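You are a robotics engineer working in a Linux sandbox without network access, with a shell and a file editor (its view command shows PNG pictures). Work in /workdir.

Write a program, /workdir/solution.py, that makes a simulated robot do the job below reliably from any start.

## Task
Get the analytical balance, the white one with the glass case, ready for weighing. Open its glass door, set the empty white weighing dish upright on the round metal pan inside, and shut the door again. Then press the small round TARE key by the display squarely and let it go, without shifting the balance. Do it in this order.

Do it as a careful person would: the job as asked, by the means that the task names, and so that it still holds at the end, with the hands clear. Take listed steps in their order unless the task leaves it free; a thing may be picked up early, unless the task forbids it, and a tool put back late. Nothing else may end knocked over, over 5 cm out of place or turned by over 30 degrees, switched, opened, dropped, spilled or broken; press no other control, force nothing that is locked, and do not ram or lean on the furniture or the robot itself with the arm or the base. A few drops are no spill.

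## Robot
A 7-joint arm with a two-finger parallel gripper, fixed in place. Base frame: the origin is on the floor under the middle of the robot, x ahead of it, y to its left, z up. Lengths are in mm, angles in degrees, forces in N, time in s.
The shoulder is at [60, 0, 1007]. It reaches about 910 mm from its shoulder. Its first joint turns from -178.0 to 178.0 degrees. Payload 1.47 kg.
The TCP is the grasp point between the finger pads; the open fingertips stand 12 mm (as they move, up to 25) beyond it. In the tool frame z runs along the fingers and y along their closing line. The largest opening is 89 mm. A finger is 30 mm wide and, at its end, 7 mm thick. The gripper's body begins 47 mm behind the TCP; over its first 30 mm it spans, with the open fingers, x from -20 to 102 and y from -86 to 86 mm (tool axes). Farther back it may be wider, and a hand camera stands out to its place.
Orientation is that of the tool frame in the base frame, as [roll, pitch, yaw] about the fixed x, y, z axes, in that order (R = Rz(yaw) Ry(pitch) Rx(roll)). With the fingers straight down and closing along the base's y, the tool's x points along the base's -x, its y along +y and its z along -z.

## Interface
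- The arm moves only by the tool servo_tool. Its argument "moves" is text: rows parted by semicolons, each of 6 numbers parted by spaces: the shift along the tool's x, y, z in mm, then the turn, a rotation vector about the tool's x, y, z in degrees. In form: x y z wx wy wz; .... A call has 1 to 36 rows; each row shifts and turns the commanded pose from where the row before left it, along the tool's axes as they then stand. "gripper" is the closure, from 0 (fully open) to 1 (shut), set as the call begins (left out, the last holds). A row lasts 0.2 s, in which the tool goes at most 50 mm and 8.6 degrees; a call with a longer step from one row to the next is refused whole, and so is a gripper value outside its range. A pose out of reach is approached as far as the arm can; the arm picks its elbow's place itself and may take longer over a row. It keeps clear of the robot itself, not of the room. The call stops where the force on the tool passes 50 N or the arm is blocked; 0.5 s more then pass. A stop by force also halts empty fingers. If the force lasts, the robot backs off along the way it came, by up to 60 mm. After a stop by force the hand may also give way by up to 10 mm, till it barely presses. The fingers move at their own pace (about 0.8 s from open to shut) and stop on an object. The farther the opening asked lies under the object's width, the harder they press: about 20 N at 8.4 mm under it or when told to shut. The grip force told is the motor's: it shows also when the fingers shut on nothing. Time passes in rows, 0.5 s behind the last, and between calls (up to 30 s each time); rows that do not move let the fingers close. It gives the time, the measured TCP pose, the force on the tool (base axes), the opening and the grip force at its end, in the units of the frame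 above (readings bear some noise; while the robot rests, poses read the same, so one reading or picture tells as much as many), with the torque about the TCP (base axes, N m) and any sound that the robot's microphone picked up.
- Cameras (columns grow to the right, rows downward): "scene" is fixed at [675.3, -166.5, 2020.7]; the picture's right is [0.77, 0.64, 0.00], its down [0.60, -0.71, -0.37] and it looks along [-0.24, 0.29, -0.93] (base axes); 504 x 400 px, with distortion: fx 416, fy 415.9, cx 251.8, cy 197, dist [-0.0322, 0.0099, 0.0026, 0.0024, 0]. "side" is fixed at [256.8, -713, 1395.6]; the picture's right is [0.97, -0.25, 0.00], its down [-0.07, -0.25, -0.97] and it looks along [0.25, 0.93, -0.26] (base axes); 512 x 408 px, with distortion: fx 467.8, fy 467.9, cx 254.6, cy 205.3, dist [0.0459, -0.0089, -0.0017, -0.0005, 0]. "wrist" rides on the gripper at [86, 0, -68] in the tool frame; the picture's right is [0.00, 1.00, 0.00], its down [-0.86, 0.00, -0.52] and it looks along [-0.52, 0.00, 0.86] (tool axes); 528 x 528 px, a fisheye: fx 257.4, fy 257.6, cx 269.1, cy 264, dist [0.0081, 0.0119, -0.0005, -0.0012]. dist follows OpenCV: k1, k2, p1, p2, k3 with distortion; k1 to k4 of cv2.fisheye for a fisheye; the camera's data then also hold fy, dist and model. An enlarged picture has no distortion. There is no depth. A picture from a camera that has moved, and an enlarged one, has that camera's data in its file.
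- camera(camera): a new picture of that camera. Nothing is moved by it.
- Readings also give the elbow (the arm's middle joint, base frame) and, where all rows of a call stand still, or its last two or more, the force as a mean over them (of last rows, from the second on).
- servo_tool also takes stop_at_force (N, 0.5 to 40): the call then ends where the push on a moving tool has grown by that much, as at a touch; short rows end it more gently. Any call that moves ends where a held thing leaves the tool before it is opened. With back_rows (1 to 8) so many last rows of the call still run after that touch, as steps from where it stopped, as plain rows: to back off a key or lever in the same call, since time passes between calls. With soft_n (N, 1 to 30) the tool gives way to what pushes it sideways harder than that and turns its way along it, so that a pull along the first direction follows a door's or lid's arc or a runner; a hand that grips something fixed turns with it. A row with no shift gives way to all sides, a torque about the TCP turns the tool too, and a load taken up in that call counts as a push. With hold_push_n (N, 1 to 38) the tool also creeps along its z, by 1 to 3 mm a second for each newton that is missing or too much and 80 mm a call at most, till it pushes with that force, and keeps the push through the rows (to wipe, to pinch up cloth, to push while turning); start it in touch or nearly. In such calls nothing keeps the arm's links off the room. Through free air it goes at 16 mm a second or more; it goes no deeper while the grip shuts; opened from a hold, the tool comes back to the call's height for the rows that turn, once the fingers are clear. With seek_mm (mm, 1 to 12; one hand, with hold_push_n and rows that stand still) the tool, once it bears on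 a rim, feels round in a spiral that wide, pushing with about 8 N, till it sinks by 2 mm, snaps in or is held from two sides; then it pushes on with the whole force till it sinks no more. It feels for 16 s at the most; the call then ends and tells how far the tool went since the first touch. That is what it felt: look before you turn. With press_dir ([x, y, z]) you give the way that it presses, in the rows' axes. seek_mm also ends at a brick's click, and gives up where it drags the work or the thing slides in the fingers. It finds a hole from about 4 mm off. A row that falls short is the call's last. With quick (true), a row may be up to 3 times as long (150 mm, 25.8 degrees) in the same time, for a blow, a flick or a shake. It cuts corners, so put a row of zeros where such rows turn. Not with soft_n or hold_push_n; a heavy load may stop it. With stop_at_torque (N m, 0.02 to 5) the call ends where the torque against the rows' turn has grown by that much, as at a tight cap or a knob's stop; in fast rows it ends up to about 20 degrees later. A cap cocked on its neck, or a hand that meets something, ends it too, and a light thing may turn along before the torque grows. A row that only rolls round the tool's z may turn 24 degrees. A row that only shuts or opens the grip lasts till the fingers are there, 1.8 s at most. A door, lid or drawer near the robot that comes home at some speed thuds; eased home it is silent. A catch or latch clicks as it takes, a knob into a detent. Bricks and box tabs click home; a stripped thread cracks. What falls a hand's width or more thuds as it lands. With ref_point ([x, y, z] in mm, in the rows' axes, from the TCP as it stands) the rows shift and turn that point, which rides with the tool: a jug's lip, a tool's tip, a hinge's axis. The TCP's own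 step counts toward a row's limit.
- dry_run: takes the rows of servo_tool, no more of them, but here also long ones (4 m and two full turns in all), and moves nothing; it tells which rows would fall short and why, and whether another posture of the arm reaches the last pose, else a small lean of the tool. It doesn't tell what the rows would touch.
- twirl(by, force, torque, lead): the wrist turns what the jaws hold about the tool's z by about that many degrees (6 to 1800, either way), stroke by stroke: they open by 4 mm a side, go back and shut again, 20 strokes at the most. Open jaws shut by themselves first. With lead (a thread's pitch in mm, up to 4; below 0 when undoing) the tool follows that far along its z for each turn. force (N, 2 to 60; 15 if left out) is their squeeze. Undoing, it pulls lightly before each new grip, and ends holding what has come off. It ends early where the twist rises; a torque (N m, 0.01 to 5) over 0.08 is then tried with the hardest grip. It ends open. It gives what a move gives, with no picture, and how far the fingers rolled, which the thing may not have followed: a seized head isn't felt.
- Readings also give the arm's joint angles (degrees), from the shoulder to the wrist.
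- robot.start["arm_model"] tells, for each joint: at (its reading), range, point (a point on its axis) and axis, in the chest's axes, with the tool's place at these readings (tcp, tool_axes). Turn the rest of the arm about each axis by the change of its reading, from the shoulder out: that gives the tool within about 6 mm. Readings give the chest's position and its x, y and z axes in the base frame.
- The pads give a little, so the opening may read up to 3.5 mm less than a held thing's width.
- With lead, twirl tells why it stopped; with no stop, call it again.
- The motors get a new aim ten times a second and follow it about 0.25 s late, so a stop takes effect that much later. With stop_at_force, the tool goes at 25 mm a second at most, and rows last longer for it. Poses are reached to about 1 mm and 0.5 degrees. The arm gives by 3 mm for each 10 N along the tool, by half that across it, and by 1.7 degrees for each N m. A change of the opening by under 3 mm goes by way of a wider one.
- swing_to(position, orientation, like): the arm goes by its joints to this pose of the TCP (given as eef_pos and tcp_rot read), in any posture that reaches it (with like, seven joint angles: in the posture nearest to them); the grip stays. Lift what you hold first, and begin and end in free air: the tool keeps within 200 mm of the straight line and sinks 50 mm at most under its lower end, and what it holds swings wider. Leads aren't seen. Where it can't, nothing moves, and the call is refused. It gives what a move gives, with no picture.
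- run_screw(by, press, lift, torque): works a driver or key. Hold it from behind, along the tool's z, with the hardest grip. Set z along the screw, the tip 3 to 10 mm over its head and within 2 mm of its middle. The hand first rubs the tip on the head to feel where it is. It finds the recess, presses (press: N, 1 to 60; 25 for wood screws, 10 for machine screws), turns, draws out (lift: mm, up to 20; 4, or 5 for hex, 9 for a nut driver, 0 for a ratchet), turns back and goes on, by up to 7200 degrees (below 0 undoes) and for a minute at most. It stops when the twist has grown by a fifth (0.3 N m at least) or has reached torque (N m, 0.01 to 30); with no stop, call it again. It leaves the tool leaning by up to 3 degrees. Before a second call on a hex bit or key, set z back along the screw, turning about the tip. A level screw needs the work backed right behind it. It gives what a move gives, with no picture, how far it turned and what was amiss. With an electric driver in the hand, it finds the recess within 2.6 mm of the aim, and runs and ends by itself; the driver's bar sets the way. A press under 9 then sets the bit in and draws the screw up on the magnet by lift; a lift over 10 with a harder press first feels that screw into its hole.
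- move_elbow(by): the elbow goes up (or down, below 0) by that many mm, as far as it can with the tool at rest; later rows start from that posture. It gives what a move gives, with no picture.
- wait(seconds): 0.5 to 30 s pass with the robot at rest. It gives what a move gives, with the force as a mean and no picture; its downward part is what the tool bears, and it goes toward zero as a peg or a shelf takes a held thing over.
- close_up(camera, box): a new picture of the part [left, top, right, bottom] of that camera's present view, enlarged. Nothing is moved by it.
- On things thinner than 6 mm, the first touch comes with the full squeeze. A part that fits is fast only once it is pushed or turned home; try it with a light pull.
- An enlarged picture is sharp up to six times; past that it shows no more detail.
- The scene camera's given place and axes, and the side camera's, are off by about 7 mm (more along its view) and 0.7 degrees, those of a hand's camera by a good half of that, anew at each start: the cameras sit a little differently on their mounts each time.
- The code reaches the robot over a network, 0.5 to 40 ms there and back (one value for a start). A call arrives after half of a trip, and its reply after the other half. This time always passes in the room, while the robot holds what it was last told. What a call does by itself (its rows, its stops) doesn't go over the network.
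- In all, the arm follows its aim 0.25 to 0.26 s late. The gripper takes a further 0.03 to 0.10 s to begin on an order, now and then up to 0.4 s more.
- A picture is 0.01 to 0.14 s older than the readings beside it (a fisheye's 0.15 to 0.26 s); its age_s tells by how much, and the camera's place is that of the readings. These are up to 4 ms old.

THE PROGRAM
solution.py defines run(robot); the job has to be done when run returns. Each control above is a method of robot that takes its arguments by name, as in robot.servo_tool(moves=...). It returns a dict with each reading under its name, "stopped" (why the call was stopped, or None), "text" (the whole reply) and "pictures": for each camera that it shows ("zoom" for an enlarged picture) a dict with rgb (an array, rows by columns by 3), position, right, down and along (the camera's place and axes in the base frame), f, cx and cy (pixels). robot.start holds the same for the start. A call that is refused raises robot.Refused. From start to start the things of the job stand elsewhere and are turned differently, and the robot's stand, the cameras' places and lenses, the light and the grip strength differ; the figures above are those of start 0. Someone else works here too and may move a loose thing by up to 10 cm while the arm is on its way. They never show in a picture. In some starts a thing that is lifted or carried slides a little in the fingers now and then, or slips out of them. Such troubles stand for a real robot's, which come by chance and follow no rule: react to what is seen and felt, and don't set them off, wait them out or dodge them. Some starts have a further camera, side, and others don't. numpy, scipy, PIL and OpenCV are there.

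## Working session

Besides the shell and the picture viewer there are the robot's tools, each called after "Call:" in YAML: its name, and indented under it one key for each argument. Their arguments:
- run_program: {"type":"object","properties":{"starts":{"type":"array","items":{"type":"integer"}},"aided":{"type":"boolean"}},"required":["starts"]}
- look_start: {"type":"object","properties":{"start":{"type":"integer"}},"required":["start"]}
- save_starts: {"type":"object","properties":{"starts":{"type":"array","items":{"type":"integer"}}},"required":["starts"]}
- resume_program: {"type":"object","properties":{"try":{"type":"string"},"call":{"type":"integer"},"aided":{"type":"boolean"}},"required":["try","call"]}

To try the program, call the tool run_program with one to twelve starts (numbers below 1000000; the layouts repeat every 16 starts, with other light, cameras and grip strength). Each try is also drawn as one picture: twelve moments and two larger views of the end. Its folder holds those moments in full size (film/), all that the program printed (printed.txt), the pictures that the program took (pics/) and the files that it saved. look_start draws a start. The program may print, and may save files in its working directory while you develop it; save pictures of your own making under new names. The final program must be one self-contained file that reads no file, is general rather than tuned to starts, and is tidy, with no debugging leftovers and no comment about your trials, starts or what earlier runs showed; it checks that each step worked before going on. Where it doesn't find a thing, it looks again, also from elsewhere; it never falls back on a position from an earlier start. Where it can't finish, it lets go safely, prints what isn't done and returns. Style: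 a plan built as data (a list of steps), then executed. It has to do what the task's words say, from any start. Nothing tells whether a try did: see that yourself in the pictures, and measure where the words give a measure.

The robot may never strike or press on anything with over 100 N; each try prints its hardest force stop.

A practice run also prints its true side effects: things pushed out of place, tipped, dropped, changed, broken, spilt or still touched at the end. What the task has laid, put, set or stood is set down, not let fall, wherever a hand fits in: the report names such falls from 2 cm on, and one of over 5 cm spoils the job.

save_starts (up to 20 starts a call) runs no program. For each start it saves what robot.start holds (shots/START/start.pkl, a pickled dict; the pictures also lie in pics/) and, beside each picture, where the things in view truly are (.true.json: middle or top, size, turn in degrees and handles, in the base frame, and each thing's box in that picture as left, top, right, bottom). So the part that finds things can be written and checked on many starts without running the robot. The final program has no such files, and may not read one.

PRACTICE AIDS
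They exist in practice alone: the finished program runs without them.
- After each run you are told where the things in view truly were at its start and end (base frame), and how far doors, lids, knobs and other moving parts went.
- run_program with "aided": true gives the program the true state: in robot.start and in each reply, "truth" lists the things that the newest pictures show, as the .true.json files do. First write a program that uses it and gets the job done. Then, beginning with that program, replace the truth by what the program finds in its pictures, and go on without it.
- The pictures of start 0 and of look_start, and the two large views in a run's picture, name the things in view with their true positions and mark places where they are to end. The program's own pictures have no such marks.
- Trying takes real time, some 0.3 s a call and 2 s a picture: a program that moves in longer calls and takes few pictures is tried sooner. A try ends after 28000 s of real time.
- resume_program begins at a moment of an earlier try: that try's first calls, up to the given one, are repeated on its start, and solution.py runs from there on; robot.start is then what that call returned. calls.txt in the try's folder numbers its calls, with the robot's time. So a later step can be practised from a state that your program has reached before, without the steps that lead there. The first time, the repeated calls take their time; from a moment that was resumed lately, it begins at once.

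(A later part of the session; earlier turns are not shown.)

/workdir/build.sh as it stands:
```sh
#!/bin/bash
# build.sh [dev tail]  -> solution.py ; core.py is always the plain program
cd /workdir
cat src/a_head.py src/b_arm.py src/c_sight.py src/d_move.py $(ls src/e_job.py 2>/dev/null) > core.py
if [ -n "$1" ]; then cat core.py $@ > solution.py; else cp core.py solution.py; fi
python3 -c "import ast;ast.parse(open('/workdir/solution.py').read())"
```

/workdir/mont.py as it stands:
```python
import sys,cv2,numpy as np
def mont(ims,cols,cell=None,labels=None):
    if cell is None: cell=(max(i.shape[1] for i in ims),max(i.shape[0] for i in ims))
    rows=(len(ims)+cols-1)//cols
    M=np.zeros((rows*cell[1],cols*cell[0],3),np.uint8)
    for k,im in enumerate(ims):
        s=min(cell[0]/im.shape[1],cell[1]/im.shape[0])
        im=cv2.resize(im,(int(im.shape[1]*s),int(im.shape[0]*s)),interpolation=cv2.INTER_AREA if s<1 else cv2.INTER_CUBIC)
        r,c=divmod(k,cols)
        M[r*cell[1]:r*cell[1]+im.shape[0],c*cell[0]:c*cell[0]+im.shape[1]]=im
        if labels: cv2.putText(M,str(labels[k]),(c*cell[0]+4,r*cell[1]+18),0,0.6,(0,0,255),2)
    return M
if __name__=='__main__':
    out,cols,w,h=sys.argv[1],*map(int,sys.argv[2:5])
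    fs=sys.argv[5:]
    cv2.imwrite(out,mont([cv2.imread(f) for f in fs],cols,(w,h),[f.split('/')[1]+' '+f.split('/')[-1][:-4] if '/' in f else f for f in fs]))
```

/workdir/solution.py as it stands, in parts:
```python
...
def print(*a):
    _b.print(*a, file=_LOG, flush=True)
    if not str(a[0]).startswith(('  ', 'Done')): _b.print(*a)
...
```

Call:
run_program:
  starts: [16022,16003,16139,16162,16017,16020]
  aided: true

```text
start 16022: the program ran to its end; ended at 262 s after 176 calls; force stops 0; side effects: none; picture: runs/045_start16022/film.png
truly, at the start (base frame, mm): analytical balance door middle [449.0, 233.0, 1118.0], turned to 0.0 degrees (shut 0.0, open 100.0); weighing dish middle [618.0, 66.0, 912.0], turned -68.0 degrees; analytical balance pan top [509.0, 297.0, 974.0], turned 45.0 degrees; analytical balance tare key middle [417.0, 134.0, 956.0], slid to -0.0 (shut 0.0, open 2.0)
truly, at the end (base frame, mm): analytical balance door middle [449.0, 233.0, 1118.0], turned to 0.0 degrees (shut 0.0, open 100.0); weighing dish middle [511.0, 298.0, 986.0], turned -58.0 degrees; analytical balance pan top [509.0, 297.0, 974.0], turned 45.0 degrees; analytical balance tare key middle [417.0, 134.0, 956.0], slid to -0.0 (shut 0.0, open 2.0); analytical balance middle [486.0, 274.0, 1092.0], turned 45.0 degrees; analytical balance weighing pan middle [509.0, 297.0, 970.0], slid to 0.0 (shut 0.0, open 1.0)
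truly, parts that move: analytical balance door turns from 0 (shut) to 100 (open) degrees: 0 at the start, 0 to 99.1 on the way, 0 at the end; analytical balance tare key slides from 0 (shut) to 2 (open) mm: -0 at the start, -0 to -0 on the way, -0 at the end; analytical balance weighing pan slides from 0 (shut) to 1 (open) mm: -0 at the start, -0 to 0.1 on the way, 0 at the end; archive drawer slides from 0 (shut) to 380 (open) mm: 0 at the start, 0 to 0 on the way, 0 at the end; storage drawer slides from 0 (shut) to 380 (open) mm: 0 at the start, 0 to 0 on the way, 0 at the end
real 438 s

start 16003: the program ran to its end; ended at 305 s after 195 calls; force stops 0; side effects: none; picture: runs/045_start16003/film.png
truly, at the start (base frame, mm): analytical balance door middle [532.0, 98.0, 1118.0], turned to 0.0 degrees (shut 0.0, open 100.0); weighing dish middle [605.0, -67.0, 912.0], turned -94.0 degrees; analytical balance pan top [620.0, 100.0, 974.0], turned 0.0 degrees; analytical balance tare key middle [440.0, 50.0, 956.0], slid to -0.0 (shut 0.0, open 2.0)
truly, at the end (base frame, mm): analytical balance door middle [532.0, 98.0, 1118.0], turned to 0.0 degrees (shut 0.0, open 100.0); weighing dish middle [620.0, 99.0, 986.0], turned -85.0 degrees; analytical balance pan top [620.0, 100.0, 974.0], turned 0.0 degrees; analytical balance tare key middle [440.0, 50.0, 956.0], slid to -0.0 (shut 0.0, open 2.0); analytical balance middle [588.0, 100.0, 1092.0], turned 0.0 degrees; analytical balance weighing pan middle [620.0, 100.0, 970.0], slid to 0.0 (shut 0.0, open 1.0)
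truly, parts that move: analytical balance door turns from 0 (shut) to 100 (open) degrees: 0 at the start, 0 to 97.7 on the way, 0 at the end; analytical balance tare key slides from 0 (shut) to 2 (open) mm: -0 at the start, -0 to -0 on the way, -0 at the end; analytical balance weighing pan slides from 0 (shut) to 1 (open) mm: -0 at the start, -0 to -0 on the way, 0 at the end; archive drawer slides from 0 (shut) to 380 (open) mm: 0 at the start, 0 to 0 on the way, 0 at the end; storage drawer slides from 0 (shut) to 380 (open) mm: 0 at the start, 0 to 0 on the way, 0 at the end
Could not set the dish on the pan: the dish is no longer where it was.
real 485 s

start 16139: the program ran to its end; ended at 280 s after 188 calls; force stops 0; side effects: none; picture: runs/045_start16139/film.png
truly, at the start (base frame, mm): analytical balance door middle [152.0, 583.0, 1118.0], turned to 0.0 degrees (shut 0.0, open 100.0); weighing dish middle [388.0, 503.0, 912.0], turned 176.0 degrees; analytical balance pan top [150.0, 670.0, 974.0], turned 90.0 degrees; analytical balance tare key middle [200.0, 490.0, 956.0], slid to -0.0 (shut 0.0, open 2.0)
truly, at the end (base frame, mm): analytical balance door middle [152.0, 583.0, 1118.0], turned to 0.0 degrees (shut 0.0, open 100.0); weighing dish middle [149.0, 671.0, 986.0], turned -172.0 degrees; analytical balance pan top [150.0, 670.0, 974.0], turned 90.0 degrees; analytical balance tare key middle [200.0, 490.0, 956.0], slid to -0.0 (shut 0.0, open 2.0); analytical balance middle [150.0, 638.0, 1092.0], turned 90.0 degrees; analytical balance weighing pan middle [150.0, 670.0, 970.0], slid to 0.0 (shut 0.0, open 1.0)
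truly, parts that move: analytical balance door turns from 0 (shut) to 100 (open) degrees: 0 at the start, 0 to 98.2 on the way, 0 at the end; analytical balance tare key slides from 0 (shut) to 2 (open) mm: -0 at the start, -0 to -0 on the way, -0 at the end; analytical balance weighing pan slides from 0 (shut) to 1 (open) mm: -0 at the start, -0 to 0.1 on the way, 0 at the end; archive drawer slides from 0 (shut) to 380 (open) mm: 0 at the start, 0 to 0 on the way, 0 at the end; storage drawer slides from 0 (shut) to 380 (open) mm: 0 at the start, 0 to 0 on the way, 0 at the end
real 471 s

start 16162: the program ran to its end; ended at 274 s after 183 calls; force stops 0; side effects: none; picture: runs/045_start16162/film.png
truly, at the start (base frame, mm): analytical balance door middle [152.0, 583.0, 1118.0], turned to 0.0 degrees (shut 0.0, open 100.0); weighing dish middle [417.0, 515.0, 912.0], turned 162.0 degrees; analytical balance pan top [150.0, 670.0, 974.0], turned 90.0 degrees; analytical balance tare key middle [200.0, 490.0, 956.0], slid to -0.0 (shut 0.0, open 2.0)
truly, at the end (base frame, mm): analytical balance door middle [152.0, 583.0, 1118.0], turned to 0.0 degrees (shut 0.0, open 100.0); weighing dish middle [152.0, 672.0, 986.0], turned -148.0 degrees; analytical balance pan top [150.0, 670.0, 974.0], turned 90.0 degrees; analytical balance tare key middle [200.0, 490.0, 956.0], slid to -0.0 (shut 0.0, open 2.0); analytical balance middle [150.0, 638.0, 1092.0], turned 90.0 degrees; analytical balance weighing pan middle [150.0, 670.0, 970.0], slid to 0.0 (shut 0.0, open 1.0)
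truly, parts that move: analytical balance door turns from 0 (shut) to 100 (open) degrees: 0 at the start, 0 to 98.5 on the way, 0 at the end; analytical balance tare key slides from 0 (shut) to 2 (open) mm: -0 at the start, -0 to -0 on the way, -0 at the end; analytical balance weighing pan slides from 0 (shut) to 1 (open) mm: -0 at the start, -0 to 0.1 on the way, 0 at the end; archive drawer slides from 0 (shut) to 380 (open) mm: 0 at the start, 0 to 0 on the way, 0 at the end; storage drawer slides from 0 (shut) to 380 (open) mm: 0 at the start, 0 to 0 on the way, 0 at the end
real 449 s

start 16017: the program ran to its end; ended at 357 s after 244 calls; force stops 0; side effects: none; picture: runs/045_start16017/film.png
truly, at the start (base frame, mm): analytical balance door middle [520.0, 304.0, 1118.0], turned to 0.0 degrees (shut 0.0, open 100.0); weighing dish middle [735.0, 37.0, 912.0], turned -90.0 degrees; analytical balance pan top [580.0, 368.0, 974.0], turned 45.0 degrees; analytical balance tare key middle [488.0, 205.0, 956.0], slid to -0.0 (shut 0.0, open 2.0)
truly, at the end (base frame, mm): analytical balance door middle [520.0, 304.0, 1118.0], turned to 0.0 degrees (shut 0.0, open 100.0); weighing dish middle [579.0, 369.0, 986.0], turned -61.0 degrees; analytical balance pan top [580.0, 368.0, 974.0], turned 45.0 degrees; analytical balance tare key middle [488.0, 205.0, 956.0], slid to -0.0 (shut 0.0, open 2.0); analytical balance middle [557.0, 345.0, 1092.0], turned 45.0 degrees; analytical balance weighing pan middle [580.0, 368.0, 970.0], slid to 0.0 (shut 0.0, open 1.0)
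truly, parts that move: analytical balance door turns from 0 (shut) to 100 (open) degrees: 0 at the start, 0 to 97.4 on the way, 0 at the end; analytical balance tare key slides from 0 (shut) to 2 (open) mm: -0 at the start, -0 to -0 on the way, -0 at the end; analytical balance weighing pan slides from 0 (shut) to 1 (open) mm: -0 at the start, -0 to 0.1 on the way, 0 at the end; archive drawer slides from 0 (shut) to 380 (open) mm: 0 at the start, 0 to 0 on the way, 0 at the end; storage drawer slides from 0 (shut) to 380 (open) mm: 0 at the start, 0 to 0 on the way, 0 at the end
Could not set the dish on the pan: a move was cut short: stopped in row 2: the held thing left the tool; the commanded pose is now the measured one.
Could not set the dish on the pan: a move was cut short: stopped in row 8: the held thing left the tool; the commanded pose is now the measured one.
real 573 s

start 16020: the program ran to its end; ended at 268 s after 172 calls; force stops 0; side effects: none; picture: runs/045_start16020/film.png
truly, at the start (base frame, mm): analytical balance door middle [582.0, -152.0, 1118.0], turned to 0.0 degrees (shut 0.0, open 100.0); weighing dish middle [581.0, -397.0, 912.0], turned -37.0 degrees; analytical balance pan top [670.0, -150.0, 974.0], turned 0.0 degrees; analytical balance tare key middle [490.0, -200.0, 956.0], slid to -0.0 (shut 0.0, open 2.0)
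truly, at the end (base frame, mm): analytical balance door middle [582.0, -152.0, 1118.0], turned to 0.0 degrees (shut 0.0, open 100.0); weighing dish middle [672.0, -151.0, 986.0], turned -60.0 degrees; analytical balance pan top [670.0, -150.0, 974.0], turned 0.0 degrees; analytical balance tare key middle [490.0, -200.0, 956.0], slid to -0.0 (shut 0.0, open 2.0); analytical balance middle [638.0, -150.0, 1092.0], turned 0.0 degrees; analytical balance weighing pan middle [670.0, -150.0, 970.0], slid to 0.0 (shut 0.0, open 1.0)
truly, parts that move: analytical balance door turns from 0 (shut) to 100 (open) degrees: 0 at the start, 0 to 98.5 on the way, 0 at the end; analytical balance tare key slides from 0 (shut) to 2 (open) mm: -0 at the start, -0 to -0 on the way, -0 at the end; analytical balance weighing pan slides from 0 (shut) to 1 (open) mm: -0 at the start, -0 to 0.1 on the way, 0 at the end; archive drawer slides from 0 (shut) to 380 (open) mm: 0 at the start, 0 to 0 on the way, 0 at the end; storage drawer slides from 0 (shut) to 380 (open) mm: 0 at the start, 0 to 0 on the way, 0 at the end
real 447 s
```

```bash
cd /workdir; sed -n '/open the glass/,/^Done: set/p' runs/045_start16003/log.txt | cut -c1-190; echo; sed -n '/open the glass/,/^Done: set/p' runs/045_start16017/log.txt | cut -c1-190; grep -h "ease\|REFUSED" runs/045_*/log.txt | cut -c1-150
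```

```text
Done: open the glass door.
   #81 beaker [ -21.5 -380.6    0.1] t0 s0.83 err 1.1 next ['0.55']
   #81 dish [ -15.2 -167.     0.3] t1 s1.00 err 1.3 next ['0.58']
   grip yaw 70 pitch 50
   #85 fit [ -15.5 -167.8    0.7] t1 s0.96 err 1.7
   #88 fit [ -13.3 -166.2    0.6] t1 s0.19 err 68.5
   #88 dish [-108.7 -162.3    0.2] t0 s0.39 err 125.5 next ['0.35']
Could not set the dish on the pan: the dish is no longer where it was.
   #102 beaker [ -21.3 -380.7   -0. ] t0 s0.83 err 1.0 next ['0.56']
   #102 dish [  -7.8 -233.5    0.4] t0 s1.00 err 2.1 next ['0.73']
   grip yaw -10 pitch 50
   #109 fit [  -8.1 -233.3    1.1] t1 s1.00 err 2.7
   #112 fit [  -7.5 -233.1    0.6] t1 s0.91 err 2.2
   #115 fit [  -7.1 -233.     0.4] t1 s0.79 err 1.9
   #120 fit [-138.5 -172.8   89.3] t11 s0.72 err 3.1 T1
   #124 fit [ -2.6  -1.5 101.7] t6 s0.79 err 1.0 T1
   #133 dish [-1.4 -1.6 74.1] t1 s0.96 err 1.9 next ['0.54']
Done: set the dish on the pan.

Done: open the glass door.
   #81 beaker [ -80.6 -473.5   -0.4] t0 s0.73 err 3.7 next ['0.54']
   #81 dish [-125.1 -344.     0.1] t0 s0.99 err 1.5 next ['0.61']
   grip yaw -10 pitch 50
   #87 fit [-126.6 -343.9    0.9] t1 s1.00 err 1.5
   #90 fit [-126.2 -344.5    0.5] t1 s0.88 err 1.7
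   #93 fit [-126.3 -344.7    0. ] t0 s0.94 err 1.8
   #98 fit [-140.9 -177.1   88.5] t2 s0.96 err 1.8 T1
   #100 servo_tool t145 at [-140.9 -175.9  116.6] F [ 1.3  0.2 -1.2] open 69.5 ['stopped in row 2: the held thing left the tool; the commanded pose is now the measured one']
Could not set the dish on the pan: a move was cut short: stopped in row 2: the held thing left the tool; the commanded pose is now the measured one.
   #115 beaker [ -81.  -473.    -0.1] t0 s0.76 err 3.1 next ['0.47']
   #115 dish [-126.6 -239.9    0.3] t0 s0.94 err 0.6 next ['0.48']
   grip yaw -10 pitch 50
   #124 fit [-127.6 -239.8    1. ] t1 s1.00 err 1.3
   #127 fit [-126.9 -240.1    0.9] t0 s0.90 err 1.0
   #130 fit [-127.  -240.3    0.2] t0 s1.00 err 0.8
   #134 servo_tool t192 at [-143.8 -176.6  115.4] F [-0.1 -0.4 -0.2] open 69.8 ['stopped in row 8: the held thing left the tool; the commanded pose is now the measured one']
Could not set the dish on the pan: a move was cut short: stopped in row 8: the held thing left the tool; the commanded pose is now the measured one.
   #149 beaker [ -80.5 -473.2   -0.2] t0 s0.73 err 3.7 next ['0.56']
   #149 dish [-130.2 -216.4    0.4] t0 s0.91 err 1.3 next ['0.57']
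   grip yaw 5 pitch 50
   #158 fit [-131.  -216.4    1.2] t1 s1.00 err 1.5
   #161 fit [-130.7 -216.8    1.1] t1 s0.88 err 1.8
   #164 fit [-130.3 -216.8    0.5] t1 s0.94 err 1.6
   #170 fit [-142.9 -175.3   89.7] t1 s0.96 err 1.8 T1
   #174 fit [ 1.6 -0.  98.3] t2 s0.83 err 1.2 T2
   #177 servo_tool t255 at [ -1.6   1.9 102.1] F [-0.2 -1.5  1.4] open 76.5 ['stopped in row 22 (force)']
   #184 dish [-0.7  1.8 74.2] t1 s0.96 err 1.0 next ['0.58']
Done: set the dish on the pan.
```

```bash
cd /workdir; ./build.sh; cmp core.py solution.py && echo plain; awk 'length>100' solution.py; cp solution.py my/solution_v5.py; rm -rf my/src_v5; cp -r src my/src_v5; python3 -c "
s=[7004+113*k for k in range(24)];print(s,[x%16 for x in s])"
```

```text
plain
[7004, 7117, 7230, 7343, 7456, 7569, 7682, 7795, 7908, 8021, 8134, 8247, 8360, 8473, 8586, 8699, 8812, 8925, 9038, 9151, 9264, 9377, 9490, 9603] [12, 13, 14, 15, 0, 1, 2, 3, 4, 5, 6, 7, 8, 9, 10, 11, 12, 13, 14, 15, 0, 1, 2, 3]
```

Call:
run_program:
  starts: [7004,7117,7230,7343,7456,7569,7682,7795,7908,8021,8134,8247]

```text
start 7004: the program ran to its end; ended at 273 s after 187 calls; force stops 0; side effects: none; picture: runs/046_start7004/film.png
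truly, at the start (base frame, mm): analytical balance door middle [202.0, 533.0, 1118.0], turned to 0.0 degrees (shut 0.0, open 100.0); weighing dish middle [392.0, 530.0, 912.0], turned -29.0 degrees; analytical balance pan top [200.0, 620.0, 974.0], turned 90.0 degrees; analytical balance tare key middle [250.0, 440.0, 956.0], slid to -0.0 (shut 0.0, open 2.0); analytical balance middle [200.0, 588.0, 1092.0], turned 90.0 degrees
truly, at the end (base frame, mm): analytical balance door middle [202.0, 533.0, 1118.0], turned to 0.0 degrees (shut 0.0, open 100.0); weighing dish middle [198.0, 622.0, 986.0], turned -58.0 degrees; analytical balance pan top [200.0, 620.0, 974.0], turned 90.0 degrees; analytical balance tare key middle [250.0, 440.0, 956.0], slid to -0.0 (shut 0.0, open 2.0); analytical balance middle [200.0, 588.0, 1092.0], turned 90.0 degrees; analytical balance weighing pan middle [200.0, 620.0, 970.0], slid to 0.0 (shut 0.0, open 1.0)
truly, parts that move: analytical balance door turns from 0 (shut) to 100 (open) degrees: 0 at the start, 0 to 97.6 on the way, 0 at the end; analytical balance tare key slides from 0 (shut) to 2 (open) mm: -0 at the start, -0 to -0 on the way, -0 at the end; analytical balance weighing pan slides from 0 (shut) to 1 (open) mm: -0 at the start, -0 to 0.1 on the way, 0 at the end; archive drawer slides from 0 (shut) to 380 (open) mm: 0 at the start, 0 to 0 on the way, 0 at the end; storage drawer slides from 0 (shut) to 380 (open) mm: 0 at the start, 0 to 0 on the way, 0 at the end
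Done: find the balance.
Done: measure where the balance stands.
Done: open the glass door.
Done: set the dish on the pan.
Done: shut the glass door.
Done: press TARE.
Done: take the hand clear.

start 7117: the program ran to its end; ended at 279 s after 189 calls; force stops 0; side effects: none; picture: runs/046_start7117/film.png
truly, at the start (base frame, mm): analytical balance door middle [202.0, 533.0, 1118.0], turned to 0.0 degrees (shut 0.0, open 100.0); weighing dish middle [463.0, 437.0, 912.0], turned -132.0 degrees; analytical balance pan top [200.0, 620.0, 974.0], turned 90.0 degrees; analytical balance tare key middle [250.0, 440.0, 956.0], slid to -0.0 (shut 0.0, open 2.0)
truly, at the end (base frame, mm): analytical balance door middle [202.0, 533.0, 1118.0], turned to 0.0 degrees (shut 0.0, open 100.0); weighing dish middle [197.0, 621.0, 986.0], turned -125.0 degrees; analytical balance pan top [200.0, 620.0, 974.0], turned 90.0 degrees; analytical balance tare key middle [250.0, 440.0, 956.0], slid to -0.0 (shut 0.0, open 2.0); analytical balance middle [200.0, 588.0, 1092.0], turned 90.0 degrees; analytical balance weighing pan middle [200.0, 620.0, 970.0], slid to 0.0 (shut 0.0, open 1.0)
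truly, parts that move: analytical balance door turns from 0 (shut) to 100 (open) degrees: 0 at the start, 0 to 97.4 on the way, 0 at the end; analytical balance tare key slides from 0 (shut) to 2 (open) mm: -0 at the start, -0 to -0 on the way, -0 at the end; analytical balance weighing pan slides from 0 (shut) to 1 (open) mm: -0 at the start, -0 to 0.1 on the way, 0 at the end; storage drawer slides from 0 (shut) to 380 (open) mm: 0 at the start, 0 to 0 on the way, 0 at the end
Done: find the balance.
Done: measure where the balance stands.
Done: open the glass door.
Done: set the dish on the pan.
Done: shut the glass door.
Done: press TARE.
Done: take the hand clear.

start 7230: the program ran to its end; ended at 267 s after 176 calls; force stops 0; side effects: none; picture: runs/046_start7230/film.png
truly, at the start (base frame, mm): analytical balance door middle [555.0, 269.0, 1118.0], turned to 0.0 degrees (shut 0.0, open 100.0); weighing dish middle [639.0, 27.0, 912.0], turned 50.0 degrees; analytical balance pan top [615.0, 332.0, 974.0], turned 45.0 degrees; analytical balance tare key middle [523.0, 170.0, 956.0], slid to -0.0 (shut 0.0, open 2.0)
truly, at the end (base frame, mm): analytical balance door middle [555.0, 269.0, 1118.0], turned to 0.0 degrees (shut 0.0, open 100.0); weighing dish middle [617.0, 332.0, 986.0], turned 54.0 degrees; analytical balance pan top [615.0, 332.0, 974.0], turned 45.0 degrees; analytical balance tare key middle [523.0, 170.0, 956.0], slid to -0.0 (shut 0.0, open 2.0); analytical balance middle [592.0, 309.0, 1092.0], turned 45.0 degrees; analytical balance weighing pan middle [615.0, 332.0, 970.0], slid to 0.0 (shut 0.0, open 1.0)
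truly, parts that move: analytical balance door turns from 0 (shut) to 100 (open) degrees: 0 at the start, 0 to 97.5 on the way, 0 at the end; analytical balance tare key slides from 0 (shut) to 2 (open) mm: -0 at the start, -0 to -0 on the way, -0 at the end; analytical balance weighing pan slides from 0 (shut) to 1 (open) mm: -0 at the start, -0 to 0.1 on the way, 0 at the end; archive drawer slides from 0 (shut) to 380 (open) mm: 0 at the start, 0 to 0 on the way, 0 at the end; storage drawer slides from 0 (shut) to 380 (open) mm: 0 at the start, 0 to 0 on the way, 0 at the end
Done: find the balance.
Done: measure where the balance stands.
Done: open the glass door.
Done: set the dish on the pan.
Done: shut the glass door.
Done: press TARE.
Done: take the hand clear.

start 7343: the program ran to its end; ended at 299 s after 201 calls; force stops 0; side effects: none; picture: runs/046_start7343/film.png
truly, at the start (base frame, mm): analytical balance door middle [520.0, 304.0, 1118.0], turned to 0.0 degrees (shut 0.0, open 100.0); weighing dish middle [656.0, 147.0, 912.0], turned -17.0 degrees; analytical balance pan top [580.0, 368.0, 974.0], turned 45.0 degrees; analytical balance tare key middle [488.0, 205.0, 956.0], slid to -0.0 (shut 0.0, open 2.0)
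truly, at the end (base frame, mm): analytical balance door middle [520.0, 304.0, 1118.0], turned to 0.0 degrees (shut 0.0, open 100.0); weighing dish middle [581.0, 368.0, 986.0], turned -15.0 degrees; analytical balance pan top [580.0, 368.0, 974.0], turned 45.0 degrees; analytical balance tare key middle [488.0, 205.0, 956.0], slid to -0.0 (shut 0.0, open 2.0); analytical balance middle [557.0, 345.0, 1092.0], turned 45.0 degrees; analytical balance weighing pan middle [580.0, 368.0, 970.0], slid to 0.0 (shut 0.0, open 1.0)
truly, parts that move: analytical balance door turns from 0 (shut) to 100 (open) degrees: 0 at the start, 0 to 97.9 on the way, 0 at the end; analytical balance tare key slides from 0 (shut) to 2 (open) mm: -0 at the start, -0 to -0 on the way, -0 at the end; analytical balance weighing pan slides from 0 (shut) to 1 (open) mm: -0 at the start, -0 to 0.1 on the way, 0 at the end; archive drawer slides from 0 (shut) to 380 (open) mm: 0 at the start, 0 to 0 on the way, 0 at the end; storage drawer slides from 0 (shut) to 380 (open) mm: 0 at the start, 0 to 0 on the way, 0 at the end
Done: find the balance.
Done: measure where the balance stands.
Done: open the glass door.
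Could not set the dish on the pan: a move was cut short: stopped in row 3: the held thing left the tool; the commanded pose is now the measured one.
Done: set the dish on the pan.
Done: shut the glass door.
Done: press TARE.
Done: take the hand clear.

start 7456: the program ran to its end; ended at 285 s after 189 calls; force stops 0; side effects: none; picture: runs/046_start7456/film.png
truly, at the start (base frame, mm): analytical balance door middle [449.0, 375.0, 1118.0], turned to 0.0 degrees (shut 0.0, open 100.0); weighing dish middle [702.0, -38.0, 912.0], turned -33.0 degrees; analytical balance pan top [509.0, 438.0, 974.0], turned 45.0 degrees; analytical balance tare key middle [417.0, 276.0, 956.0], slid to -0.0 (shut 0.0, open 2.0)
truly, at the end (base frame, mm): analytical balance door middle [449.0, 375.0, 1118.0], turned to 0.0 degrees (shut 0.0, open 100.0); weighing dish middle [508.0, 439.0, 986.0], turned -23.0 degrees; analytical balance pan top [509.0, 438.0, 974.0], turned 45.0 degrees; analytical balance tare key middle [417.0, 276.0, 956.0], slid to -0.0 (shut 0.0, open 2.0); analytical balance middle [486.0, 415.0, 1092.0], turned 45.0 degrees; analytical balance weighing pan middle [509.0, 438.0, 970.0], slid to 0.0 (shut 0.0, open 1.0)
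truly, parts that move: analytical balance door turns from 0 (shut) to 100 (open) degrees: 0 at the start, 0 to 98.3 on the way, 0 at the end; analytical balance tare key slides from 0 (shut) to 2 (open) mm: -0 at the start, -0 to -0 on the way, -0 at the end; analytical balance weighing pan slides from 0 (shut) to 1 (open) mm: -0 at the start, -0 to 0.1 on the way, 0 at the end; archive drawer slides from 0 (shut) to 380 (open) mm: 0 at the start, 0 to 0 on the way, 0 at the end; storage drawer slides from 0 (shut) to 380 (open) mm: 0 at the start, 0 to 0 on the way, 0 at the end
Done: find the balance.
Done: measure where the balance stands.
Done: open the glass door.
Done: set the dish on the pan.
Done: shut the glass door.
Done: press TARE.
Done: take the hand clear.

start 7569: the program ran to its end; ended at 259 s after 169 calls; force stops 0; side effects: none; picture: runs/046_start7569/film.png
truly, at the start (base frame, mm): analytical balance door middle [520.0, 304.0, 1118.0], turned to 0.0 degrees (shut 0.0, open 100.0); weighing dish middle [735.0, 37.0, 912.0], turned -90.0 degrees; analytical balance pan top [580.0, 368.0, 974.0], turned 45.0 degrees; analytical balance tare key middle [488.0, 205.0, 956.0], slid to -0.0 (shut 0.0, open 2.0); analytical balance middle [557.0, 345.0, 1092.0], turned 45.0 degrees
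truly, at the end (base frame, mm): analytical balance door middle [520.0, 304.0, 1118.0], turned to 0.0 degrees (shut 0.0, open 100.0); weighing dish middle [581.0, 369.0, 986.0], turned -80.0 degrees; analytical balance pan top [580.0, 368.0, 974.0], turned 45.0 degrees; analytical balance tare key middle [488.0, 205.0, 956.0], slid to -0.0 (shut 0.0, open 2.0); analytical balance middle [557.0, 345.0, 1092.0], turned 45.0 degrees; analytical balance weighing pan middle [580.0, 368.0, 970.0], slid to 0.0 (shut 0.0, open 1.0)
truly, parts that move: analytical balance door turns from 0 (shut) to 100 (open) degrees: 0 at the start, 0 to 97.8 on the way, 0 at the end; analytical balance tare key slides from 0 (shut) to 2 (open) mm: -0 at the start, -0 to -0 on the way, -0 at the end; analytical balance weighing pan slides from 0 (shut) to 1 (open) mm: -0 at the start, -0 to 0.1 on the way, 0 at the end; archive drawer slides from 0 (shut) to 380 (open) mm: 0 at the start, 0 to 0 on the way, 0 at the end; storage drawer slides from 0 (shut) to 380 (open) mm: 0 at the start, 0 to 0 on the way, 0 at the end
Done: find the balance.
Done: measure where the balance stands.
Done: open the glass door.
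Done: set the dish on the pan.
Done: shut the glass door.
Done: press TARE.
Done: take the hand clear.

start 7682: the program ran to its end; ended at 273 s after 180 calls; force stops 0; side effects: none; picture: runs/046_start7682/film.png
truly, at the start (base frame, mm): analytical balance door middle [152.0, 582.0, 1118.0], turned to 0.0 degrees (shut 0.0, open 100.0); weighing dish middle [417.0, 515.0, 912.0], turned 162.0 degrees; analytical balance pan top [150.0, 670.0, 974.0], turned 90.0 degrees; analytical balance tare key middle [200.0, 490.0, 956.0], slid to -0.0 (shut 0.0, open 2.0)
truly, at the end (base frame, mm): analytical balance door middle [152.0, 582.0, 1118.0], turned to 0.0 degrees (shut 0.0, open 100.0); weighing dish middle [150.0, 672.0, 986.0], turned -148.0 degrees; analytical balance pan top [150.0, 670.0, 974.0], turned 90.0 degrees; analytical balance tare key middle [200.0, 490.0, 956.0], slid to -0.0 (shut 0.0, open 2.0); analytical balance middle [150.0, 637.0, 1092.0], turned 90.0 degrees; analytical balance weighing pan middle [150.0, 670.0, 970.0], slid to 0.0 (shut 0.0, open 1.0)
truly, parts that move: analytical balance door turns from 0 (shut) to 100 (open) degrees: 0 at the start, 0 to 97.8 on the way, 0 at the end; analytical balance tare key slides from 0 (shut) to 2 (open) mm: -0 at the start, -0 to -0 on the way, -0 at the end; analytical balance weighing pan slides from 0 (shut) to 1 (open) mm: -0 at the start, -0 to 0.1 on the way, 0 at the end; archive drawer slides from 0 (shut) to 380 (open) mm: 0 at the start, 0 to 0 on the way, 0 at the end; storage drawer slides from 0 (shut) to 380 (open) mm: 0 at the start, 0 to 0 on the way, 0 at the end
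Done: find the balance.
Done: measure where the balance stands.
Done: open the glass door.
Done: set the dish on the pan.
Done: shut the glass door.
Done: press TARE.
Done: take the hand clear.

start 7795: the program ran to its end; ended at 268 s after 173 calls; force stops 0; side effects: none; picture: runs/046_start7795/film.png
truly, at the start (base frame, mm): analytical balance door middle [532.0, 98.0, 1118.0], turned to 0.0 degrees (shut 0.0, open 100.0); weighing dish middle [605.0, -67.0, 912.0], turned -94.0 degrees; analytical balance pan top [620.0, 100.0, 974.0], turned 0.0 degrees; analytical balance tare key middle [440.0, 50.0, 956.0], slid to -0.0 (shut 0.0, open 2.0); analytical balance middle [588.0, 100.0, 1092.0], turned 0.0 degrees
truly, at the end (base frame, mm): analytical balance door middle [532.0, 98.0, 1118.0], turned to 0.0 degrees (shut 0.0, open 100.0); weighing dish middle [622.0, 101.0, 986.0], turned -164.0 degrees; analytical balance pan top [620.0, 100.0, 974.0], turned 0.0 degrees; analytical balance tare key middle [440.0, 50.0, 956.0], slid to -0.0 (shut 0.0, open 2.0); analytical balance middle [587.0, 100.0, 1092.0], turned 0.0 degrees; analytical balance weighing pan middle [620.0, 100.0, 970.0], slid to 0.0 (shut 0.0, open 1.0)
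truly, parts that move: analytical balance door turns from 0 (shut) to 100 (open) degrees: 0 at the start, 0 to 97.3 on the way, 0 at the end; analytical balance tare key slides from 0 (shut) to 2 (open) mm: -0 at the start, -0 to -0 on the way, -0 at the end; analytical balance weighing pan slides from 0 (shut) to 1 (open) mm: -0 at the start, -0 to 0.1 on the way, 0 at the end; archive drawer slides from 0 (shut) to 380 (open) mm: 0 at the start, 0 to 0 on the way, 0 at the end; storage drawer slides from 0 (shut) to 380 (open) mm: 0 at the start, 0 to 0 on the way, 0 at the end
Done: find the balance.
Done: measure where the balance stands.
Done: open the glass door.
Done: set the dish on the pan.
Done: shut the glass door.
Done: press TARE.
Done: take the hand clear.

start 7908: the program ran to its end; ended at 280 s after 181 calls; force stops 0; side effects: none; picture: runs/046_start7908/film.png
truly, at the start (base frame, mm): analytical balance door middle [582.0, -152.0, 1118.0], turned to 0.0 degrees (shut 0.0, open 100.0); weighing dish middle [581.0, -397.0, 912.0], turned -37.0 degrees; analytical balance pan top [670.0, -150.0, 974.0], turned 0.0 degrees; analytical balance tare key middle [490.0, -200.0, 956.0], slid to -0.0 (shut 0.0, open 2.0)
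truly, at the end (base frame, mm): analytical balance door middle [582.0, -152.0, 1118.0], turned to 0.0 degrees (shut 0.0, open 100.0); weighing dish middle [671.0, -150.0, 986.0], turned 1.0 degrees; analytical balance pan top [670.0, -150.0, 974.0], turned 0.0 degrees; analytical balance tare key middle [490.0, -200.0, 956.0], slid to -0.0 (shut 0.0, open 2.0); analytical balance middle [637.0, -150.0, 1092.0], turned 0.0 degrees; analytical balance weighing pan middle [670.0, -150.0, 970.0], slid to 0.0 (shut 0.0, open 1.0)
truly, parts that move: analytical balance door turns from 0 (shut) to 100 (open) degrees: 0 at the start, 0 to 96.5 on the way, 0 at the end; analytical balance tare key slides from 0 (shut) to 2 (open) mm: -0 at the start, -0 to -0 on the way, -0 at the end; analytical balance weighing pan slides from 0 (shut) to 1 (open) mm: -0 at the start, -0 to 0.1 on the way, 0 at the end; archive drawer slides from 0 (shut) to 380 (open) mm: 0 at the start, 0 to 0 on the way, 0 at the end; storage drawer slides from 0 (shut) to 380 (open) mm: 0 at the start, 0 to 0 on the way, 0 at the end
Done: find the balance.
Done: measure where the balance stands.
Done: open the glass door.
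Done: set the dish on the pan.
Done: shut the glass door.
Done: press TARE.
Done: take the hand clear.

start 8021: the program ran to its end; ended at 268 s after 176 calls; force stops 0; side effects: none; picture: runs/046_start8021/film.png
truly, at the start (base frame, mm): analytical balance door middle [532.0, -202.0, 1118.0], turned to 0.0 degrees (shut 0.0, open 100.0); weighing dish middle [450.0, -570.0, 912.0], turned -29.0 degrees; analytical balance pan top [620.0, -200.0, 974.0], turned 0.0 degrees; analytical balance tare key middle [440.0, -250.0, 956.0], slid to -0.0 (shut 0.0, open 2.0)
truly, at the end (base frame, mm): analytical balance door middle [532.0, -202.0, 1118.0], turned to 0.0 degrees (shut 0.0, open 100.0); weighing dish middle [621.0, -199.0, 986.0], turned 0.0 degrees; analytical balance pan top [620.0, -200.0, 974.0], turned 0.0 degrees; analytical balance tare key middle [440.0, -250.0, 956.0], slid to -0.0 (shut 0.0, open 2.0); analytical balance middle [587.0, -200.0, 1092.0], turned 0.0 degrees; analytical balance weighing pan middle [620.0, -200.0, 970.0], slid to 0.0 (shut 0.0, open 1.0)
truly, parts that move: analytical balance door turns from 0 (shut) to 100 (open) degrees: 0 at the start, 0 to 97.3 on the way, 0 at the end; analytical balance tare key slides from 0 (shut) to 2 (open) mm: -0 at the start, -0 to -0 on the way, -0 at the end; analytical balance weighing pan slides from 0 (shut) to 1 (open) mm: -0 at the start, -0 to 0.1 on the way, 0 at the end; archive drawer slides from 0 (shut) to 380 (open) mm: 0 at the start, 0 to 0 on the way, 0 at the end; storage drawer slides from 0 (shut) to 380 (open) mm: 0 at the start, 0 to 0 on the way, 0 at the end
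Done: find the balance.
Done: measure where the balance stands.
Done: open the glass door.
Done: set the dish on the pan.
Done: shut the glass door.
Done: press TARE.
Done: take the hand clear.

start 8134: the program ran to its end; ended at 257 s after 172 calls; force stops 0; side effects: none; picture: runs/046_start8134/film.png
truly, at the start (base frame, mm): analytical balance door middle [449.0, 233.0, 1118.0], turned to 0.0 degrees (shut 0.0, open 100.0); weighing dish middle [618.0, 66.0, 912.0], turned -68.0 degrees; analytical balance pan top [509.0, 297.0, 974.0], turned 45.0 degrees; analytical balance tare key middle [417.0, 134.0, 956.0], slid to -0.0 (shut 0.0, open 2.0)
truly, at the end (base frame, mm): analytical balance door middle [449.0, 233.0, 1118.0], turned to 0.0 degrees (shut 0.0, open 100.0); weighing dish middle [509.0, 298.0, 986.0], turned -59.0 degrees; analytical balance pan top [509.0, 297.0, 974.0], turned 45.0 degrees; analytical balance tare key middle [417.0, 134.0, 956.0], slid to -0.0 (shut 0.0, open 2.0); analytical balance middle [486.0, 274.0, 1092.0], turned 45.0 degrees; analytical balance weighing pan middle [509.0, 297.0, 970.0], slid to 0.0 (shut 0.0, open 1.0)
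truly, parts that move: analytical balance door turns from 0 (shut) to 100 (open) degrees: 0 at the start, 0 to 97.6 on the way, 0 at the end; analytical balance tare key slides from 0 (shut) to 2 (open) mm: -0 at the start, -0 to -0 on the way, -0 at the end; analytical balance weighing pan slides from 0 (shut) to 1 (open) mm: -0 at the start, -0 to -0 on the way, 0 at the end; archive drawer slides from 0 (shut) to 380 (open) mm: 0 at the start, 0 to 0 on the way, 0 at the end; storage drawer slides from 0 (shut) to 380 (open) mm: 0 at the start, 0 to 0 on the way, 0 at the end
Done: find the balance.
Done: measure where the balance stands.
Done: open the glass door.
Done: set the dish on the pan.
Done: shut the glass door.
Done: press TARE.
Done: take the hand clear.

start 8247: the program ran to its end; ended at 266 s after 174 calls; force stops 0; side effects: none; picture: runs/046_start8247/film.png
truly, at the start (base frame, mm): analytical balance door middle [449.0, 304.0, 1118.0], turned to 0.0 degrees (shut 0.0, open 100.0); weighing dish middle [712.0, 126.0, 912.0], turned -130.0 degrees; analytical balance pan top [509.0, 368.0, 974.0], turned 45.0 degrees; analytical balance tare key middle [417.0, 205.0, 956.0], slid to -0.0 (shut 0.0, open 2.0); analytical balance middle [486.0, 345.0, 1092.0], turned 45.0 degrees
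truly, at the end (base frame, mm): analytical balance door middle [449.0, 304.0, 1118.0], turned to 0.0 degrees (shut 0.0, open 100.0); weighing dish middle [509.0, 369.0, 986.0], turned -121.0 degrees; analytical balance pan top [509.0, 368.0, 974.0], turned 45.0 degrees; analytical balance tare key middle [417.0, 205.0, 956.0], slid to -0.0 (shut 0.0, open 2.0); analytical balance middle [486.0, 345.0, 1092.0], turned 45.0 degrees; analytical balance weighing pan middle [509.0, 368.0, 970.0], slid to 0.0 (shut 0.0, open 1.0)
truly, parts that move: analytical balance door turns from 0 (shut) to 100 (open) degrees: 0 at the start, 0 to 97.7 on the way, 0 at the end; analytical balance tare key slides from 0 (shut) to 2 (open) mm: -0 at the start, -0 to -0 on the way, -0 at the end; analytical balance weighing pan slides from 0 (shut) to 1 (open) mm: -0 at the start, -0 to 0.1 on the way, 0 at the end; archive drawer slides from 0 (shut) to 380 (open) mm: 0 at the start, 0 to 0 on the way, 0 at the end; storage drawer slides from 0 (shut) to 380 (open) mm: 0 at the start, 0 to 0 on the way, 0 at the end
Done: find the balance.
Done: measure where the balance stands.
Done: open the glass door.
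Done: set the dish on the pan.
Done: shut the glass door.
Done: press TARE.
Done: take the hand clear.
```

```bash
cd /workdir && ls runs | tail -30 && cmp solution.py my/solution_v5.py && wc -l solution.py && ls my && cat my/mont.py 2>/dev/null || find . -name mont.py
```

```text
036_start5008
037_start5008
038_start5008
039_start5008
044_start16013
044_start16022
044_start16029
044_start16031
044_start16107
044_start16139
044_start16162
044_start16226
045_start16003
045_start16017
045_start16020
045_start16022
045_start16139
045_start16162
046_start7004
046_start7117
046_start7230
046_start7343
046_start7456
046_start7569
046_start7682
046_start7795
046_start7908
046_start8021
046_start8134
046_start8247
1247 solution.py
cache_006_start2.pkl
cache_006_start5.pkl
cache_007_start0.pkl
cache_007_start1.pkl
cache_007_start11.pkl
cache_007_start12.pkl
cache_007_start13.pkl
cache_007_start14.pkl
cache_007_start3.pkl
cache_007_start4.pkl
cache_007_start6.pkl
cache_007_start7.pkl
cache_007_start8.pkl
cache_007_start9.pkl
cache_008_start202.pkl
cache_008_start207.pkl
cache_008_start210.pkl
cache_008_start214.pkl
cache_008_start216.pkl
cache_008_start323.pkl
cache_008_start437.pkl
cache_008_start548.pkl
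cache_008_start655.pkl
cache_008_start761.pkl
cache_008_start876.pkl
cache_008_start989.pkl
dev_gain.py
dev_lookouts.py
drop.py
f0.txt
f1.txt
fk
gain.py
looks_025_start3001.pkl
looks_025_start3114.pkl
looks_025_start3230.pkl
looks_025_start3343.pkl
looks_025_start3456.pkl
looks_025_start3569.pkl
looks_025_start3682.pkl
looks_025_start3795.pkl
looks_025_start3908.pkl
looks_025_start4021.pkl
looks_025_start4134.pkl
looks_025_start4247.pkl
looks_031_start5008.pkl
looks_031_start5121.pkl
looks_031_start5234.pkl
looks_031_start5347.pkl
looks_031_start5460.pkl
looks_031_start5573.pkl
looks_031_start5686.pkl
looks_031_start5799.pkl
looks_031_start5912.pkl
looks_031_start6025.pkl
looks_031_start6138.pkl
looks_031_start6251.pkl
m.png
m2.png
m3.png
m5121.png
mfinal.png
scene_a.png
scene_b.png
side_a.png
solution_v3.py
solution_v4.py
solution_v5.py
src_v1
src_v2
src_v5
state.pkl
sv_023_start1120.pkl
sv_023_start1233.pkl
sv_023_start1346.pkl
sv_023_start1459.pkl
sv_023_start1572.pkl
sv_023_start1685.pkl
sv_023_start1798.pkl
sv_023_start1911.pkl
sv_023_start2024.pkl
sv_023_start2139.pkl
sv_023_start2252.pkl
sv_023_start2365.pkl
sv_025_start3001.pkl
sv_025_start3114.pkl
sv_025_start3230.pkl
sv_025_start3343.pkl
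sv_025_start3456.pkl
sv_025_start3569.pkl
sv_025_start3682.pkl
sv_025_start3795.pkl
sv_025_start3908.pkl
sv_025_start4021.pkl
sv_025_start4134.pkl
sv_025_start4247.pkl
sv_027_start3001.pkl
sv_027_start3682.pkl
sv_027_start4021.pkl
sv_031_start5008.pkl
sv_031_start5121.pkl
sv_031_start5234.pkl
sv_031_start5347.pkl
sv_031_start5460.pkl
sv_031_start5573.pkl
sv_031_start5686.pkl
sv_031_start5799.pkl
sv_031_start5912.pkl
sv_031_start6025.pkl
sv_031_start6138.pkl
sv_031_start6251.pkl
t_all.txt
td.png
watch_lift.py
wrist_a.png
./mont.py
```

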